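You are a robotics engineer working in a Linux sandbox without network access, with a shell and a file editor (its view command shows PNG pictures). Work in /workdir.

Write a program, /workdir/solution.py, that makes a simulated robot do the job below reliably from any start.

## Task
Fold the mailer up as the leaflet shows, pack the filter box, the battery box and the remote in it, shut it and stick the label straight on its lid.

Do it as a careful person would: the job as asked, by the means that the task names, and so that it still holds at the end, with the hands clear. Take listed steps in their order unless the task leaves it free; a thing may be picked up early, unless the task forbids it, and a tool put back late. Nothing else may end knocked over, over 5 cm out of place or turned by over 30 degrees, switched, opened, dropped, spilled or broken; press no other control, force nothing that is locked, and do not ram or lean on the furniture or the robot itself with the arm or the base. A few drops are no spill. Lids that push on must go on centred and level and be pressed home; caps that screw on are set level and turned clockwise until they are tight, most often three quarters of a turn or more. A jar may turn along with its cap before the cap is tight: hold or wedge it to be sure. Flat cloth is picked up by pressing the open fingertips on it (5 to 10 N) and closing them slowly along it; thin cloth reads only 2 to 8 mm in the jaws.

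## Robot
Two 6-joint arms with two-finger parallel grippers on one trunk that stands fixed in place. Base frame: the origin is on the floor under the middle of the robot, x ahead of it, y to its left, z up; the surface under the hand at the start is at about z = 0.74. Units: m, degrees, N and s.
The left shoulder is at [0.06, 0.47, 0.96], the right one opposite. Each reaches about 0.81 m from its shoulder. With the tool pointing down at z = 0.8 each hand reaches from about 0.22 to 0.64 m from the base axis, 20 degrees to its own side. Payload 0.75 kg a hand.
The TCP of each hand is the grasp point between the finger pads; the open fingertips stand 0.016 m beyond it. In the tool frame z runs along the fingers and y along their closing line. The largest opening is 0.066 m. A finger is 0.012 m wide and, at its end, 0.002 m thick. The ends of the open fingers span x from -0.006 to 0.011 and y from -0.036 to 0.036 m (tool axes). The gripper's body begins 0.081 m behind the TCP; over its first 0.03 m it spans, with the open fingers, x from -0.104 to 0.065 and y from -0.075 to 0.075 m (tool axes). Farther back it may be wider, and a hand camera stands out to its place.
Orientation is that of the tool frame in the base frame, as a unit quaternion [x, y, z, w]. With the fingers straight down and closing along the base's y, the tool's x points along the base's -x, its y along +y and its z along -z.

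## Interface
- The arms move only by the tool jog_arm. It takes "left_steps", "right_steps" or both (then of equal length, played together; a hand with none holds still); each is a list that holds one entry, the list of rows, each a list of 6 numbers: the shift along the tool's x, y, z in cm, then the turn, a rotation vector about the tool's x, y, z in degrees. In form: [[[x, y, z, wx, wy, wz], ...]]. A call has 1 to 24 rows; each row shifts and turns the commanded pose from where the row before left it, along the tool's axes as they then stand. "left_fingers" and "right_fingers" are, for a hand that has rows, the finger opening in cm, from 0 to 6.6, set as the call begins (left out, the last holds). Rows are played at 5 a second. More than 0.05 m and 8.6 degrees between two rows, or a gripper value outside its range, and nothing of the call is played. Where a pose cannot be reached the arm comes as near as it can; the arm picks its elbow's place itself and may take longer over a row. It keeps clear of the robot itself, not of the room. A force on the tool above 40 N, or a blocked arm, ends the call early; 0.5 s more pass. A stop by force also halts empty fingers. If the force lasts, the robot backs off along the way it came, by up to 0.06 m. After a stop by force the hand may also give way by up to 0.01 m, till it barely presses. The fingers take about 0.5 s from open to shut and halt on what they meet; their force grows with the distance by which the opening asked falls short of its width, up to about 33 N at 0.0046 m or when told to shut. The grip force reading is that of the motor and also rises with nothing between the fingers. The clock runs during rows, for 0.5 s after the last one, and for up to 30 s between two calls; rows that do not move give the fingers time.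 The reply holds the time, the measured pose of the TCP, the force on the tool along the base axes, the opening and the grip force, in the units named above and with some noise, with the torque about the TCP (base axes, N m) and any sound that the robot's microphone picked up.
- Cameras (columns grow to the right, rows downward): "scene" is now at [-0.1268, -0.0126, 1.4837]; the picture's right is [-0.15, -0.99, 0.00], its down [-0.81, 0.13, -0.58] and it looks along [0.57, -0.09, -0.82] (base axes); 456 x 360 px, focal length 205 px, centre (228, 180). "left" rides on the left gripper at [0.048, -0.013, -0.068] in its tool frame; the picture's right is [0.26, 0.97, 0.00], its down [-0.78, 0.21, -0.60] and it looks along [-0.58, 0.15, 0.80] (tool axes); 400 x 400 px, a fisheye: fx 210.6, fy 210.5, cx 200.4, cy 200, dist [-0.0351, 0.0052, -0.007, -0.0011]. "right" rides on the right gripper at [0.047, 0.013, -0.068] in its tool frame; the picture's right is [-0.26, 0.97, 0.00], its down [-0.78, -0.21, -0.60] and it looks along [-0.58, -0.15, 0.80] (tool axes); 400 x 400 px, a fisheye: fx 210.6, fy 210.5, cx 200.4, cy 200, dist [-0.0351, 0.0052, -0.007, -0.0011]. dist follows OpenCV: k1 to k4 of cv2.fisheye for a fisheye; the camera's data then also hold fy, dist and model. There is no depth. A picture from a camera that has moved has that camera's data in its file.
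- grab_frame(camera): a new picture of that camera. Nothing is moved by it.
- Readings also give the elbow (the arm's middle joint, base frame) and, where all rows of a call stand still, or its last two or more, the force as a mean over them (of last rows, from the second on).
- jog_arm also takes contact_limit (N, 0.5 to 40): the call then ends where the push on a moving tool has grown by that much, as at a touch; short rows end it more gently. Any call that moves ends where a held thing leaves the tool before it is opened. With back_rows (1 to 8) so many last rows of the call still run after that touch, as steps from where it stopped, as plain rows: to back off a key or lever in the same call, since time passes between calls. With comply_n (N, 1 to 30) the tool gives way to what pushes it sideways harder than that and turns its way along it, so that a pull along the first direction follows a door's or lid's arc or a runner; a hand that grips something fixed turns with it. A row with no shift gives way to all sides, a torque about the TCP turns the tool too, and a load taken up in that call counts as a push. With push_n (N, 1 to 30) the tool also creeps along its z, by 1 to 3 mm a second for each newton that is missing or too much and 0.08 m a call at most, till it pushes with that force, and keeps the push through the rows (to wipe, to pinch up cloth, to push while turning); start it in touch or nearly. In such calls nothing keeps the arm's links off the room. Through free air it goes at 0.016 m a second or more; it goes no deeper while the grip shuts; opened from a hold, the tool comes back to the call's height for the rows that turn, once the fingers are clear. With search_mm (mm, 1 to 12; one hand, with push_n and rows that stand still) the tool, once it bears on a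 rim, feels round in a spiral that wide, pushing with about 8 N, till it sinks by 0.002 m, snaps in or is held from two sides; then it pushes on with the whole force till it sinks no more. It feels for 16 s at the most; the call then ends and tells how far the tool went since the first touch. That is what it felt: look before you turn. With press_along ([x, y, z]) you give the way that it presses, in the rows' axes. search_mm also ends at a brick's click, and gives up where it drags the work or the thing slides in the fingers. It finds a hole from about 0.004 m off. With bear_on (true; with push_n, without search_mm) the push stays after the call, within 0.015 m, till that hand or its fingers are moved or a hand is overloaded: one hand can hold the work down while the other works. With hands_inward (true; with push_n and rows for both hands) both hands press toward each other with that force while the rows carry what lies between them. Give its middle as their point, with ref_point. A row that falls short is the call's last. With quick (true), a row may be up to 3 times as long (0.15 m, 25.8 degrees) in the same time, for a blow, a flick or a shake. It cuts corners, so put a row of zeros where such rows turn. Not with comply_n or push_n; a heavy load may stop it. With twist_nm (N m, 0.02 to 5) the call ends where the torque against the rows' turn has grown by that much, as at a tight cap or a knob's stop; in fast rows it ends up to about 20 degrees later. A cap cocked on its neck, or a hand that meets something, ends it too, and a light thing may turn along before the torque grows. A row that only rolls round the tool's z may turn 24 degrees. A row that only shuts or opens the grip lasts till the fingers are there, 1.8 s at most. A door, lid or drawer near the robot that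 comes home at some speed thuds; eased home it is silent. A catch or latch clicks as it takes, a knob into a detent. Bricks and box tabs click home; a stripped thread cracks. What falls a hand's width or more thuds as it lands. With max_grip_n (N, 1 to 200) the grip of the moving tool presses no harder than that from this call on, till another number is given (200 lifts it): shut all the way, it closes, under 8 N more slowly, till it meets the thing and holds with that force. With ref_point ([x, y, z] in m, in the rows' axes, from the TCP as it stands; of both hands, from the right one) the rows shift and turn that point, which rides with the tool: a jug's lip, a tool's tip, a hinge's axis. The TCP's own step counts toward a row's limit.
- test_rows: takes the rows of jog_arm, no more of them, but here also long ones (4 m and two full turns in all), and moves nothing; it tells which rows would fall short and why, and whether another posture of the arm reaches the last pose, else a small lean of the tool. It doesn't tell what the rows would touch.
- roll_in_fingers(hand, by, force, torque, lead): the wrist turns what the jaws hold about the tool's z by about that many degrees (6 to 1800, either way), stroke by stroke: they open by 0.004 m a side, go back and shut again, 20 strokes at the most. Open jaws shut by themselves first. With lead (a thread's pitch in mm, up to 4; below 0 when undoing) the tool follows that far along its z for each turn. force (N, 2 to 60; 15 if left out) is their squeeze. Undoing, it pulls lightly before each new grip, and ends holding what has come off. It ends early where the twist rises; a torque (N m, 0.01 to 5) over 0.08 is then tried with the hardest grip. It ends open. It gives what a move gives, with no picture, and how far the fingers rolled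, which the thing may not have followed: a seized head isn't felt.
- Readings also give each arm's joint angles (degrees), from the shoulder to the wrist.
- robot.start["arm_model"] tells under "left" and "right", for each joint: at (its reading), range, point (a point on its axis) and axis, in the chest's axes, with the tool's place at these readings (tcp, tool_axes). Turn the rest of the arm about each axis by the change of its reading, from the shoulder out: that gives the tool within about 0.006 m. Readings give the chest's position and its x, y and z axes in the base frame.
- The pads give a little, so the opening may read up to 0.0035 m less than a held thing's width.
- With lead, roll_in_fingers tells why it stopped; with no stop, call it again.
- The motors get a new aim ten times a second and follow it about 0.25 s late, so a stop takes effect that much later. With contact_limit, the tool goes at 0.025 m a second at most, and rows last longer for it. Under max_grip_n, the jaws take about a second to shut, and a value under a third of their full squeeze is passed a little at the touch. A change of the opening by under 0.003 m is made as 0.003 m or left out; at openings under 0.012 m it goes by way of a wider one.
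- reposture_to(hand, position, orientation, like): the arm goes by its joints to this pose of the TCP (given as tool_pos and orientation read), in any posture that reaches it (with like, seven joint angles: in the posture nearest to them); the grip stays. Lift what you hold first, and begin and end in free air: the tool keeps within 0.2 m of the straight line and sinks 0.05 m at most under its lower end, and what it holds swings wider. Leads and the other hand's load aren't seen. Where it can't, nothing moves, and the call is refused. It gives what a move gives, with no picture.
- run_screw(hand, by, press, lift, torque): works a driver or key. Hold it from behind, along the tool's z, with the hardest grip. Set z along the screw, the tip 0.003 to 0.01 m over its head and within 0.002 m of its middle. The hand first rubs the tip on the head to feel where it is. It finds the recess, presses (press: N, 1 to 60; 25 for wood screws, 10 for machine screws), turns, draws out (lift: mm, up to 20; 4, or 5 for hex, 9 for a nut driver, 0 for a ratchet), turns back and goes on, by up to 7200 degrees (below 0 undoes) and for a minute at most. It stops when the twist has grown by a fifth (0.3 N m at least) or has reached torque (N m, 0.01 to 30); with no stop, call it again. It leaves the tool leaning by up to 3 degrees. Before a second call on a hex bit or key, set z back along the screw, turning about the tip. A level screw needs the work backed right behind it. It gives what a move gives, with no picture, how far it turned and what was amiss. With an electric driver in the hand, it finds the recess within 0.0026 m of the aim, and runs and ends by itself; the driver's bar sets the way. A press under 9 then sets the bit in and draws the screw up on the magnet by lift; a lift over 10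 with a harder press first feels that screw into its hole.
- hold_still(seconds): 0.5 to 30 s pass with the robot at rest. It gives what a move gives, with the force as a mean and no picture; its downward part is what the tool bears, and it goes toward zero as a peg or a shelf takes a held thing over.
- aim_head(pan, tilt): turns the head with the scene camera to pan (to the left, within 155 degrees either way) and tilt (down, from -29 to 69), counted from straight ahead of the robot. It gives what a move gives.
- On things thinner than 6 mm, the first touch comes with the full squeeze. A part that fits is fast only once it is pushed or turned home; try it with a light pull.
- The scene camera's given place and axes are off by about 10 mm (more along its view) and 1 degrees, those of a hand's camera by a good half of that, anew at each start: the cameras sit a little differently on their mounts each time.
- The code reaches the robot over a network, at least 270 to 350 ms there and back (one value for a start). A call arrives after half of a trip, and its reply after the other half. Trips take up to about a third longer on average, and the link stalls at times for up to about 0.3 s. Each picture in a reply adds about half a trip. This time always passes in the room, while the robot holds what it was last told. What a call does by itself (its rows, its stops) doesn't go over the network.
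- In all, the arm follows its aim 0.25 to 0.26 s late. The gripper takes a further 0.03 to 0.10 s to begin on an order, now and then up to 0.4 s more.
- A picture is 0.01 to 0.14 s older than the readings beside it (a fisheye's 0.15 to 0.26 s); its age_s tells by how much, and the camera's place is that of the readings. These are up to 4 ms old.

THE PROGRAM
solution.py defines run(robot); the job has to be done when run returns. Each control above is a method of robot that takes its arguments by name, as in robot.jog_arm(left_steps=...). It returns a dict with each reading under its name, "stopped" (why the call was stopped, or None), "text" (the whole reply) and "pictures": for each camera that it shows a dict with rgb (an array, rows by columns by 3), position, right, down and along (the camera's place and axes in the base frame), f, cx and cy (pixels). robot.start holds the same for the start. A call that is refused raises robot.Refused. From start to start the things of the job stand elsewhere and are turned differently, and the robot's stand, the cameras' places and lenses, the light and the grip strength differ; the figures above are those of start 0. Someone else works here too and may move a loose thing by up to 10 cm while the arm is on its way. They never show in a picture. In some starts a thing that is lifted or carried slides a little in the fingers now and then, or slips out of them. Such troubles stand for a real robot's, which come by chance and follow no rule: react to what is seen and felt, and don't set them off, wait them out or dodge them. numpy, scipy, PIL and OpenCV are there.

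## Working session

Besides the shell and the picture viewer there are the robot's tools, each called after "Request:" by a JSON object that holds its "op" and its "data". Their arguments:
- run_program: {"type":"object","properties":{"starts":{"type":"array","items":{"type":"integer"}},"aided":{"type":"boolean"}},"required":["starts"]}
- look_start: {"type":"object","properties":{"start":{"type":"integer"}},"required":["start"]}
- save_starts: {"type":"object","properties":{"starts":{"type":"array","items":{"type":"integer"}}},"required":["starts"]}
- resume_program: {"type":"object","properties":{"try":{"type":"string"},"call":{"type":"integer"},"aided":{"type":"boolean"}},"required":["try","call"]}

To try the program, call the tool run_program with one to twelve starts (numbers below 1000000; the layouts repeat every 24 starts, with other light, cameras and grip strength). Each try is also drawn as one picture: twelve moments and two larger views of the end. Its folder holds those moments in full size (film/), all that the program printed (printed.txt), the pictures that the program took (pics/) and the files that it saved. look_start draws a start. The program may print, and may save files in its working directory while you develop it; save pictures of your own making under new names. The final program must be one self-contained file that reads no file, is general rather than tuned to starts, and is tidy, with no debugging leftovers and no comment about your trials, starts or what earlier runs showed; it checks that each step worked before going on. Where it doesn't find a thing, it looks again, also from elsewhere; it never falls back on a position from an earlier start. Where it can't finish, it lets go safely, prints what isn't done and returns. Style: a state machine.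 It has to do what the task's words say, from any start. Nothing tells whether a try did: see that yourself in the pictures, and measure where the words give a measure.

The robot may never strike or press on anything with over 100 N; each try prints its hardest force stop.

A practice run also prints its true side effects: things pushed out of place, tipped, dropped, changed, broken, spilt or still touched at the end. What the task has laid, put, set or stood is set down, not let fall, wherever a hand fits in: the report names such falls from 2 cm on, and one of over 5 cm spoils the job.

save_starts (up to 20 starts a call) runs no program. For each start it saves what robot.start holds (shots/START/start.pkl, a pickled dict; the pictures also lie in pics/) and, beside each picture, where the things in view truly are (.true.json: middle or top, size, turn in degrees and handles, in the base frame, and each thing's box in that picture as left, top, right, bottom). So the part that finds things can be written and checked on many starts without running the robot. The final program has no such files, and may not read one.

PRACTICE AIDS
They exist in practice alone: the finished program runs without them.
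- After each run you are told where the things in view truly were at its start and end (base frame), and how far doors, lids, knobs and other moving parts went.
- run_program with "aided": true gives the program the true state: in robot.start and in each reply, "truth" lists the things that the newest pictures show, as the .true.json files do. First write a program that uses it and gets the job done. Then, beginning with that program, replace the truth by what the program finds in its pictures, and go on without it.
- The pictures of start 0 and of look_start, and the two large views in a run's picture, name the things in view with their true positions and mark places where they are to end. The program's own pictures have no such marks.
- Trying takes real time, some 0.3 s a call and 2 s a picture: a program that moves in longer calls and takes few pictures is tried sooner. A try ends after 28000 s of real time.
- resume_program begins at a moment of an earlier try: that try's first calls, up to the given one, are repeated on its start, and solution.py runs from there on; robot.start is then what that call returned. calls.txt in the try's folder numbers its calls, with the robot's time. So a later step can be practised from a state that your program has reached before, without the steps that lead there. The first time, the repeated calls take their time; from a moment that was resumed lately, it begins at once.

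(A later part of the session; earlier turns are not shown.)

```bash
cd /workdir; dev/o "4,5,7,9,11,13,15,17" 4 1
```

```text
1 s None None None fw=89 llw=101 low=90 lwt=95 l=90 riw=97 row=90 rwt=82 tf=89
t929 [-24.3  -0.3  -0.9] [-10.  -4.   4.] 0.0299 4 at None None None 
      {'centre': [0.389, -0.322, 0.815], 'size': [0.09, 0.07, 0.0], 'yaw': -76.0, 'tilt': 0, 'foot_top_z': [0.815, 0.816]}
t932 [-24.1  -1.2  -1.3] [-14.  -6.  16.] 0.0061 5 shut None None None 
      {'centre': [0.389, -0.322, 0.816], 'size': [0.09, 0.07, 0.0], 'yaw': -76.0, 'tilt': 0, 'foot_top_z': [0.815, 0.818]}
t934 [-19.4  -1.   10.2] [-9. -5.  0.] 0.0 6 (-21, 0, 5) None None None 
      {'centre': [0.389, -0.322, 0.823], 'size': [0.09, 0.07, 0.0], 'yaw': -76.0, 'tilt': 0, 'foot_top_z': [0.815, 0.832]}
t936 [-19.4  -0.9  10.5] [  4.   2. -17.] 0.0 7 (-19, 0, 12) None None None 
      {'centre': [0.389, -0.322, 0.824], 'size': [0.09, 0.07, 0.0], 'yaw': -76.0, 'tilt': 0, 'foot_top_z': [0.815, 0.832]}
t938 [-20.3  -0.7  11.1] [  1.   5. -25.] 0.0 8 (-14, 0, 22) None None None 
      {'centre': [0.388, -0.323, 0.824], 'size': [0.09, 0.07, 0.0], 'yaw': -76.0, 'tilt': 0, 'foot_top_z': [0.815, 0.833]}
t940 [-15.4  -1.3  22.4] [  1.   5. -24.] 0.0 9 (-8, 0, 35) None None None 
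      {'centre': [0.393, -0.322, 0.833], 'size': [0.09, 0.07, 0.0], 'yaw': -76.0, 'tilt': 6, 'foot_top_z': [0.822, 0.844]}
t943 [-7.  -1.  35.8] [  2.   6. -21.] 0.0 10 (0, 0, 50) None None None 
      {'centre': [0.401, -0.32, 0.844], 'size': [0.09, 0.07, 0.0], 'yaw': -76.0, 'tilt': 13, 'foot_top_z': [0.829, 0.858]}
t946 [-7.9 -0.3 62. ] [  3.   5. -18.] 0.0 11 (0, 0, 80) None None None 
      {'centre': [0.398, -0.32, 0.863], 'size': [0.09, 0.07, 0.0], 'yaw': -76.0, 'tilt': 32, 'foot_top_z': [0.842, 0.884]}
t951 [-19.9 -29.8 138.8] [ -5. -27. -13.] 0.0009 12 over [0.323, 0.08, 0.742] -86.0 0 rlw=103
      {'centre': [0.328, -0.046, 0.866], 'size': [0.09, 0.07, 0.0], 'yaw': -137.0, 'tilt': 37, 'foot_top_z': [0.832, 0.9]}
   ! ['stopped in row 4 (right hand): the held thing left the tool; the commanded pose is now the measured one']
13 side [0.327, 0.103, 0.742] -87.0 0 bw=91 liw=84 l=87 tf=93
t962 [-20.5 -23.1 150.1] [ -9. -18.  -2.] 0.0 14 20 None None None 
      {'centre': [0.312, 0.003, 0.815], 'size': [0.09, 0.07, 0.0], 'yaw': 180.0, 'tilt': 0, 'foot_top_z': [0.815, 0.816]}
15 side None None None 
t966 [-20.3 -23.7 149.4] [2. 4. 3.] 0.0 16 70 None None None 
      {'centre': [0.312, 0.003, 0.815], 'size': [0.09, 0.07, 0.0], 'yaw': 180.0, 'tilt': 0, 'foot_top_z': [0.815, 0.816]}
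17 side None None None 
583 966.8 s grab_frame
```

```bash
cd /workdir && ls && ls dev && wc -l dev/*.py
```

```text
dev
pics
runs
shots
solution.py
start0
tools
viz
__pycache__
armfit.py
bot.py
cam.py
carve.py
coll.py
dry.py
fric.py
fric2.py
fric3.py
fric4.py
kin.py
lay.py
mailer.py
mk
mq
o
outline0.py
outline1.py
room.py
show.py
steps.py
   33 dev/armfit.py
  144 dev/bot.py
   15 dev/cam.py
   20 dev/carve.py
   52 dev/coll.py
   50 dev/dry.py
   15 dev/fric.py
   28 dev/fric2.py
   35 dev/fric3.py
   26 dev/fric4.py
   56 dev/kin.py
   22 dev/lay.py
   24 dev/mailer.py
   47 dev/outline0.py
   50 dev/outline1.py
   25 dev/room.py
   17 dev/show.py
  125 dev/steps.py
  784 total
```

View /workdir/viz/a.png

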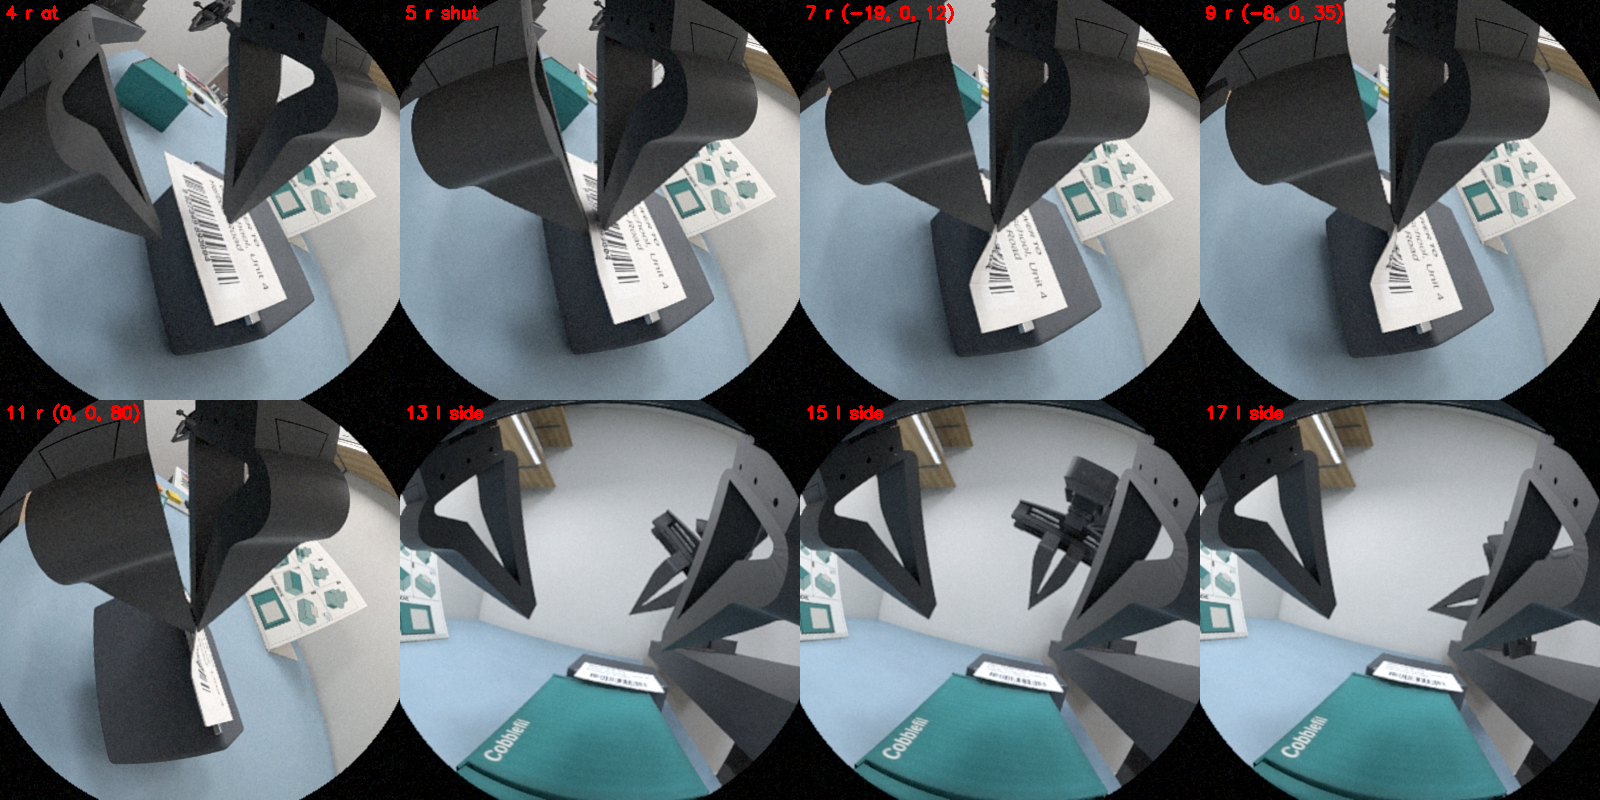

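```bash
cd /workdir && cat dev/bot.py dev/kin.py dev/mq dev/o dev/cam.py dev/mailer.py
```

```text
from mailer import *
EZ=np.array([0,0,1.])
import pickle,time,sys
W0=np.array([.16,.4,.28,.14,.2,.18]); W1=np.array([0,.1,.05,0,0,0]); SAG=np.array([.3,.17,.10,.5,.3,.5])
Z3=np.zeros(3)
def cs(u): return np.cos(np.radians(u))
def sn(u): return np.sin(np.radians(u))
def Fo(a): return a[2] if len(a)>2 else Z3
TIP=0.016
class Ear:
    def __init__(s,r): s._r=r; s.start=r.start; s.known=set()
    def __getattr__(s,n):
        def f(**k):
            r=getattr(s._r,n)(**k)
            for l in r.get('text','').split('\n'):
                if any(w in l.lower() for w in ('click','sound','heard','thud','microph')): print('   HEARD',n,l[:200])
            return r
        return f
class Bot:
    def __init__(s,robot,off):
        s.r=Ear(robot); s.last=robot.start; s.off=off
        s.log=[]; s.shown={}; s.moves=[]; s.truth={t['name']:t for t in robot.start.get('truth',[])}; s.cmd={}; s.dir={}; s.aim={}; s.tau={h:np.zeros(6) for h in HANDS}
        for h in HANDS:
            s.sync(h); s.aim[h]=s.pose(h); s.dir[h]=np.zeros(6)
        s.dry=False; s.ang={}; s.snap('scene'); s.setframe(); s.dry=type(robot).__name__=='Fake'
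        s.free=(); s.mute=False
        if s.dry: robot.off=off; robot.bot=s
    def sync(s,h):
        q=s.q(h); p,R=fk(h,q-SAG*grav(h,q))[:2]
        s.last=s.r.reposture_to(hand=h,position=list(p),orientation=list(Rot.from_matrix(R).as_quat()),like=s.last[h+'_joint angles']); s.cmd[h]=(p,R)
    def need(s,n,lo): assert s.dry or s.ang[n]>lo,n
    def setframe(s):
        if s.dry: return
        T={'mailer':{'centre':[.341,.008],'yaw':-93},**s.truth}; s.o=np.array(T['mailer']['centre'][:2]+[0.7415]); s.Rm=rz(T['mailer']['yaw']+90)
    def W(s,p,R,tip=(0.003,0,TIP),F=Z3):
        R=s.Rm@R; return (s.o+s.Rm@np.array(p)/1000-R@tip,R,s.Rm@F)
    def read(s,h): return np.array(s.last[h+'_tool_pos']),Rot.from_quat(s.last[h+'_orientation']).as_matrix()
    def q(s,h):
        q=np.delete(s.last[h+'_joint angles'],2); ax,pt,p,R=axes(h,q); J=np.radians(np.cross(ax,p-pt).T)
        return q+np.linalg.pinv(J)@(s.read(h)[0]-p)
    def pose(s,h): return fk(h,s.q(h)+s.off[h])[:2]
    def line(s,a,b,step=0.02,ang=5,n=None):
        rv=rotvec(a[1].T@b[1]); d=np.asarray(b[0])-a[0]
        n=n or int(max(np.linalg.norm(d)/step,np.linalg.norm(rv)/ang,np.linalg.norm(Fo(a)-Fo(b))/3))+1
        return [(a[0]+d*i/n,a[1]@turn(rv*i/n),Fo(a)+(Fo(b)-Fo(a))*i/n) for i in range(1,n+1)]
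    def play(s,paths,fingers={},quiet=True,**kw):
        n=max(len(p) for p in paths.values()); C={}; worst=0
        for h,p in paths.items():
            p=list(p)+[p[-1]]*(n-len(p)); q0=s.q(h); C[h]=[]
            for i,x in enumerate(p):
                q,err=(x[3],0) if len(x)>3 else follow(h,q0+s.off[h],*x[:2]); worst=max(worst,err)
                q=q-s.off[h]; ax,pt,pp,RR=axes(h,q); tau=np.cross(ax,pp+RR[:,2]*TIP-pt)@Fo(x); g=grav(h,q)-tau; d=q-q0+0.05*(tau-s.tau[h]); s.tau[h]=tau
                s.dir[h]=np.clip(s.dir[h]+d/0.03,-1,1); ff=s.dir[h]*(W0+W1*abs(g))-SAG*g
                if i==0: C[h].append(q0+ff)
                C[h].append(q+ff); q0=q
            s.aim[h]=p[-1][:3]
        m=np.max([[max(abs(u-v).max()/10,np.linalg.norm(rotvec(fk(h,u)[1].T@fk(h,v)[1]))/7) for u,v in zip(c,c[1:])] for h,c in C.items()],0).astype(int)+1
        C={h:[fk(h,q)[:2] for q in [c[0]]+[q for u,v,j in zip(c,c[1:],m) for q in np.linspace(u,v,j+1)[1:]]] for h,c in C.items()}; n=m.sum()
        k=0
        if worst>3: print('   turned off by',round(worst),file=sys.stderr if s.dry and not s.mute else sys.stdout)
        while k<=n:
            a=dict(kw)
            for h,p in C.items():
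                rows=[]; c=s.cmd[h]
                for x in p[k:k+24]:
                    rows.append([float(v) for v in [*(c[1].T@(x[0]-c[0])*100),*rotvec(c[1].T@x[1])]]); c=x
                s.cmd[h]=c; a[h+'_steps']=[rows]
                if fingers.get(h) is not None: a[h+'_fingers']=fingers[h]
            r=s.last=s.r.jog_arm(**a)
            extra=[l for l in r['text'].split('\n') if not l.startswith(('clock','left_','right_','chest','head','left joints','right joints'))]
            if extra: print('   !',extra)
            if r['stopped'] or 'out of reach' in r['text']:
                for h in paths: s.sync(h)
                if 'left the tool' not in r['text']: raise Exception('stopped')
                k+=max(int(r['text'].split('stopped in row ')[1].split()[0])-2,0)
            else: k+=24
        if not quiet:
            for h in paths: s.report(h)
        return r
    def report(s,h):
        pm,Rm=s.pose(h); p,R=s.aim[h][:2]; r=s.last
        print(f"t{r['clock']} {h[0]} tip",(s.Rm.T@(pm+Rm[:,2]*TIP-s.o)*1000).round(1),'err',(s.Rm.T@(pm-p)*1000).round(1),'q',s.q(h).round(0),'F',r[h+'_wrist_force'],'gap',r[h+'_finger_gap'])
    def swing(s,h,b,f=None,flip=None,**kw):
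        a=s.aim[h]; qa=s.q(h)+s.off[h]; qb=ik(h,*b[:2])
        if qb is None: raise Exception(f'unreachable {b[0]}')
        qf=ik(h,*b[:2],flip=True)
        if flip or flip is None and (abs(qb[3])>125 or abs(qb[5])>175): qb=qf
        if qa[4]*qb[4]<0:
            q=qb-s.off[h]; p,R=fk(h,q)[:2]; s.last=s.r.reposture_to(hand=h,position=list(p),orientation=list(Rot.from_matrix(R).as_quat()),like=list(np.insert(q,2,0))); s.cmd[h]=(p,R)
            return s.play({h:[b]},{h:f})
        def at(t):
            q=qa+(qb-qa)*t
            for _ in range(4):
                ax,pt,p,R=axes(h,q); q[:3]+=np.degrees(np.linalg.solve(np.cross(ax,p-pt)[:3].T,a[0]+(b[0]-a[0])*t-p))
            return (*fk(h,q)[:2],Z3,q)
        n=int(np.abs(qb-qa).max()/8)+2
        while True:
            path=[at(t) for t in np.linspace(0,1,n)]
            if all(len(s.line(u,v))==1 for u,v in zip(path,path[1:])): break
            n+=2
        return s.play({h:path[1:]},{h:f},**kw)
    def via(s,h,poses,step):
        path=[]; a=s.aim[h]
        for x in poses: path+=s.line(a,x,step); a=x
        return path
    def go(s,h,*poses,f=None,step=0.02,**kw): return s.play({h:s.via(h,poses,step)},{h:f},**kw)
    def both(s,l,r,f=None,step=0.02,**kw):
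        P={h:[] for h in HANDS}; a=[s.aim[h] for h in HANDS]
        for x in zip(l,r):
            n=max(len(s.line(a[i],x[i],step)) for i in (0,1))
            for i in (0,1): P[HANDS[i]]+=s.line(a[i],x[i],n=n)
            a=x
        return s.play(P,{h:f for h in HANDS},**kw)
    def snap(s,c,tag=''):
        r=s.r.grab_frame(camera=c); pic=dict(r['pictures'][c]); pic['cam']=c; pic['tag']=tag
        pic['state']={k:v for k,v in s.last.items() if k not in('pictures','truth','text','arm_model')}
        pic['truth']={t['name']:t for t in r.get('truth',[])}; s.truth.update(pic['truth'])
        s.log.append(pic); return pic
    def look(s,tag,cams=('scene','left','right')):
        T={}
        for c in cams: T.update(s.snap(c,tag)['truth'])
        m=T.get('mailer',{})
        if not s.dry: s.ang.update({k:T['mailer '+v]['now'] for k,v in TRUE.items() if 'mailer '+v in T})
        print(len(s.log)-len(cams),tag,m.get('centre'),m.get('yaw'),m.get('tilt'),' '.join(f"{''.join(w[0] for w in n.split()[1:])}={t['now']:.0f}" for n,t in sorted(T.items()) if 'now' in t and abs(t['now']-s.shown.get(n,0))>1.5))
        s.shown.update({n:t['now'] for n,t in T.items() if 'now' in t and abs(t['now']-s.shown.get(n,0))>1.5})
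    def drag(b,x,y,a):
        W=b.W; a0=np.degrees(np.arctan2(b.Rm[1,0],b.Rm[0,0]))
        L=tool(-70,20,-90); R=tool(70,20,90); F=(0,0,-5)
        b.swing('left',W([0,95,60],L),f=0); b.swing('right',W([0,-95,60],R),f=0)
        b.both([W([0,95,10],L)],[W([0,-95,10],R)]); b.both([W([0,95,2],L),W([0,95,2],L,F=F)],[W([0,-95,2],R),W([0,-95,2],R,F=F)],step=0.004,quiet=False)
        o0=b.o.copy(); l=[];r=[]
        for t in np.linspace(0,1,8)[1:]:
            b.o=o0+(np.array([x,y,0.7415])-o0)*t; b.Rm=rz(a0+(a-a0)*t); l.append(W([0,95,2],L,F=F)); r.append(W([0,-95,2],R,F=F))
        b.both(l,r,step=0.005,quiet=False)
        b.both([W([0,95,2],L),W([0,95,60],L)],[W([0,-95,2],R),W([0,-95,60],R)]); b.look('dragged'); b.setframe()
    def rep(b,tag,h='right',cams=('scene','left','right')):
        p,R=b.pose(h); print(f"t{b.last['clock']:.0f}",(b.Rm.T@(p+R@(0.003,0,TIP)-b.o)*1000).round(1),np.round(b.last[h+'_wrist_force']),b.last[h+'_finger_gap'],end=' '); b.look(tag,cams)
    def save(s): pickle.dump(s.log,open('log.pkl','wb'))
OFF5={'left':np.array([-0.33,0.15,-0.1,0.95,-2.87,1.45]),'right':np.array([1.39,0.28,-0.1,-4.76,0.69,-0.12])}
def tool(az,tilt,roll=0):
    """points toward azimuth az, tilt from straight down; roll 0: camera underneath, closing line level"""
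    return rz(az)@ry(-tilt)@DOWN@rz(roll)
OFF11={'left':np.array([0.16,-0.14,0,-0.31,-2.85,0.58]),'right':np.array([-0.86,-0.35,0.01,3.05,-0.04,-0.52])}
OFF2={'left':np.array([1.27,0.34,-0.31,-3.87,-2.06,0.25]),'right':np.array([0.67,0.07,0.06,-1.4,-1.29,-0.9])}
import numpy as np
from scipy.spatial.transform import Rotation as Rot
np.set_printoptions(precision=3,suppress=True,linewidth=200)
HANDS=('left','right')
SIDE={'left':1,'right':-1}
DOWN=np.diag([-1.,1,-1])
def rx(a):
    c,s=np.cos(np.radians(a)),np.sin(np.radians(a)); return np.array([[1,0,0],[0,c,-s],[0,s,c]])
def ry(a):
    c,s=np.cos(np.radians(a)),np.sin(np.radians(a)); return np.array([[c,0,s],[0,1,0],[-s,0,c]])
def rz(a):
    c,s=np.cos(np.radians(a)),np.sin(np.radians(a)); return np.array([[c,-s,0],[s,c,0],[0,0,1]])
def unit(v):
    v=np.asarray(v,float); return v/np.linalg.norm(v)
def rotvec(R): return np.degrees(Rot.from_matrix(R).as_rotvec())
def turn(v): return Rot.from_rotvec(np.radians(v)).as_matrix()
UP,FORE,HAND=0.3058,0.3,0.1998
R0=np.array([[0,0,1.],[0,1,0],[-1,0,0]])
LO=np.array([-175,-104,2,-175,-105,-175]); HI=np.array([175,70,178,175,126,175])
def shoulder(h): return np.array([0.06,0.47*SIDE[h],0.96])
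def fk(h,q):
    s=-SIDE[h]
    A=rz(s*q[0]); e=shoulder(h)+A@ry(q[1]-78.77)@[UP,0,0]; B=A@ry(q[1]+q[2]-90); w=e+B@[FORE,0,0]
    R=B@rx(s*q[3])@ry(q[4])@rx(s*q[5])@R0
    return w+R[:,2]*HAND,R,e,w
def ik(h,p,R,flip=False):
    s=-SIDE[h]; d=np.asarray(p)-R[:,2]*HAND-shoulder(h)
    a=np.degrees(np.arctan2(d[1],d[0])); D=np.linalg.norm(d)
    if D>UP+FORE: return None
    el=np.degrees(np.arcsin(d[2]/D))
    e1=el+np.degrees(np.arccos((UP**2+D*D-FORE**2)/(2*UP*D))); e2=el-np.degrees(np.arccos((FORE**2+D*D-UP**2)/(2*FORE*D)))
    q2=78.77-e1; q3=90-q2-e2
    M=(rz(a)@ry(-e2)).T@R@R0.T
    sg=-1 if flip else 1
    q5=sg*np.degrees(np.arccos(np.clip(M[0,0],-1,1)))
    q4=np.degrees(np.arctan2(sg*M[1,0],-sg*M[2,0])); q6=np.degrees(np.arctan2(sg*M[0,1],sg*M[0,2]))
    return np.array([s*a,q2,q3,s*q4,q5,s*q6])
def frame(z,x):
    z=unit(z); x=np.asarray(x,float); x=unit(x-z*(x@z)); return np.column_stack([x,np.cross(z,x),z])
def axes(h,q):
    s=-SIDE[h]; A=rz(s*q[0]); B=A@ry(q[1]+q[2]-90); C=B@rx(s*q[3]); p,R,e,w=fk(h,q); sh=shoulder(h)
    return np.array([[0,0,s],A[:,1],A[:,1],s*B[:,0],C[:,1],s*R[:,2]]),np.array([sh,sh,e,w,w,w]),p,R
def grav(h,q):
    ax,pt,p,R=axes(h,q); sh,e,w=pt[0],pt[2],pt[3]
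    M=[(1,0.8,sh+(e-sh)*0.68),(2,0.32,e+(w-e)*0.35),(3,0.41,e+(w-e)*0.84),(4,0.11,w+R[:,2]*0.047),(5,0.65,w+R[:,2]*0.1-R[:,0]*0.01)]
    return np.array([sum(ax[j]@np.cross(c-pt[j],[0,0,-9.81*m]) for k,m,c in M if k>=j) for j in range(6)])
QLO=np.array([-170,-100,38,-168,-100,-168]); QHI=np.array([170,67,170,168,120,168]); TIPV=np.array([0.003,0,0.016])
def follow(h,q0,p,R):
    q=np.array(q0,float); goal=p+R@TIPV; bound=np.zeros(6,bool)
    for _ in range(12):
        ax,pt,pp,RR=axes(h,q); tip=pp+RR@TIPV; bound|=(q<QLO)|(q>QHI)
        J=np.vstack([np.cross(ax,tip-pt).T*300,ax.T,np.eye(6)*0.08,np.diag(bound*100.)])
        e=np.r_[np.degrees(goal-tip)*300,rotvec(R@RR.T),(q0-q)*0.08,bound*100*(np.where(q-QLO<QHI-q,QLO,QHI)-q)]
        d=np.linalg.lstsq(J,e,rcond=None)[0]; q+=d*min(1,15/(abs(d).max()+1e-9))
        if abs(d).max()<0.003 and not ((q<QLO-.1)|(q>QHI+.1)).any(): break
    return q,np.linalg.norm(e[3:6])
#!/bin/bash
# mq  < body   (no dry run)
{ cat <<F
import sys; sys.path.insert(0,'/workdir/dev')
from steps import *
def run(robot):
    sys.stdout=open("out.txt","w",buffering=1)
    b=Bot(robot,OFF2)
    try: body(b)
    except Exception as e:
        if b.dry: raise
        import traceback; print([f.lineno for f in traceback.extract_tb(e.__traceback__)],repr(e)); b.look('err')
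    finally: b.save()
def body(b):
    W=b.W
F
sed 's/^/    /'; } > /workdir/solution.py
[ -n "$1" ] && python /workdir/dev/dry.py 2 $1
exit 0
#!/bin/bash
d=$(ls -d /workdir/runs/* | tail -1); grep -v ' tip \[' $d/out.txt; tail -1 $d/calls.txt
[ -n "$1" ] && python /workdir/dev/show.py - "$1" ${2:-3} ${3:-1}
exit 0
from kin import *
import cv2
from scipy.ndimage import map_coordinates
def campose(p): return np.array(p['position'],float),Rot.from_matrix(np.column_stack([p['right'],p['down'],p['along']])).as_matrix()
def project(p,X,pose=None):
    c,R=pose if pose is not None else campose(p)
    Y=(np.asarray(X)-c)@R
    if 'dist' not in p: return Y[...,:2]/Y[...,2:]*p['f']+[p['cx']-0.5,p['cy']-0.5]
    r=np.hypot(Y[...,0],Y[...,1])+1e-12; t=np.arctan2(r,Y[...,2]); t=np.minimum(t,1.45); k=p['dist']; t2=t*t
    d=t*(1+t2*(k[0]+t2*(k[1]+t2*(k[2]+t2*k[3]))))/r
    return np.stack([Y[...,0]*d*p['f']+p['cx']-0.5,Y[...,1]*d*p['fy']+p['cy']-0.5],-1)
def sample(im,uv): return map_coordinates(im,[uv[...,1],uv[...,0]],order=1,mode='nearest')
def tealness(rgb):
    x=cv2.GaussianBlur(rgb.astype(np.float32),(0,0),0.6)
    return (2*x[...,1]-x[...,0]-x[...,2])/(x.sum(-1)+30)
from kin import *
def mirror(half): return half+[(x,-y) for x,y in half[::-1]]
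# name: parent, hinge point, outward direction, outline (flat, mm)
PANELS={'base':(None,(0,0),(1,0),mirror([(-51.5,88.2),(51.5,88.2)])),
 'front':('base',(-51.5,0),(-1,0),mirror([(-114,85),(-51.5,85)])),
 'back':('base',(51.5,0),(1,0),mirror([(51.5,85),(114.3,85)])),
 'lid':('back',(114.3,0),(1,0),mirror([(114.3,77.3),(213.8,77.3)])),
 'tuck':('lid',(213.8,0),(1,0),mirror([(213.8,71.7),(251.5,71.7),(263.8,66.2),(270.2,53.7)]))}
for h,s in SIDE.items():
    for n,par,y,pts in [('front ear','front',85,[(-112,85),(-110.7,107),(-96.4,132),(-57,132),(-55,85)]),
        ('back ear','back',85,[(55,85),(57,132),(96.4,132),(110.7,107),(112,85)]),
        ('outer','base',88.2,[(-52.7,88.2),(-52.7,151.3),(52.7,151.3),(52.7,88.2)]),
        ('top',h+' outer',151.3,[(-48.8,151.3),(-48.8,158.1),(48.8,158.1),(48.8,151.3)]),
        ('inner',h+' top',158.1,[(-48.5,158.1),(-45.5,219),(45.5,219),(48.5,158.1)]),
        ('wing','lid',77.3,[(117,77.3),(119.8,90.8),(127.3,103.2),(142.1,117.9),(159.8,130.2),(188.6,130.2),(207,77.3)])]:
        PANELS[f'{h} {n}']=(par,(0,s*y),(0,s),[(x,s*v) for x,v in pts][::s])
TRUE={'front':'front wall','back':'back wall','lid':'lid','tuck':'tuck flap'}
for h in HANDS: TRUE.update({f'{h} {a}':f'{h} {b}' for a,b in [('front ear','front ear'),('back ear','back ear'),('outer','outer wall'),('top','wall top'),('inner','inner wall'),('wing','lid wing')]})
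def place(angles):
    T={}
    for n,(par,H,d,_) in PANELS.items():
        R0,t0=T[par] if par else (np.eye(3),np.zeros(3)); H=np.array([*H,0.])
        R=turn(np.array([d[1],-d[0],0.])*angles.get(n,0)); T[n]=(R0@R,t0+R0@(H-R@H))
    return T
```

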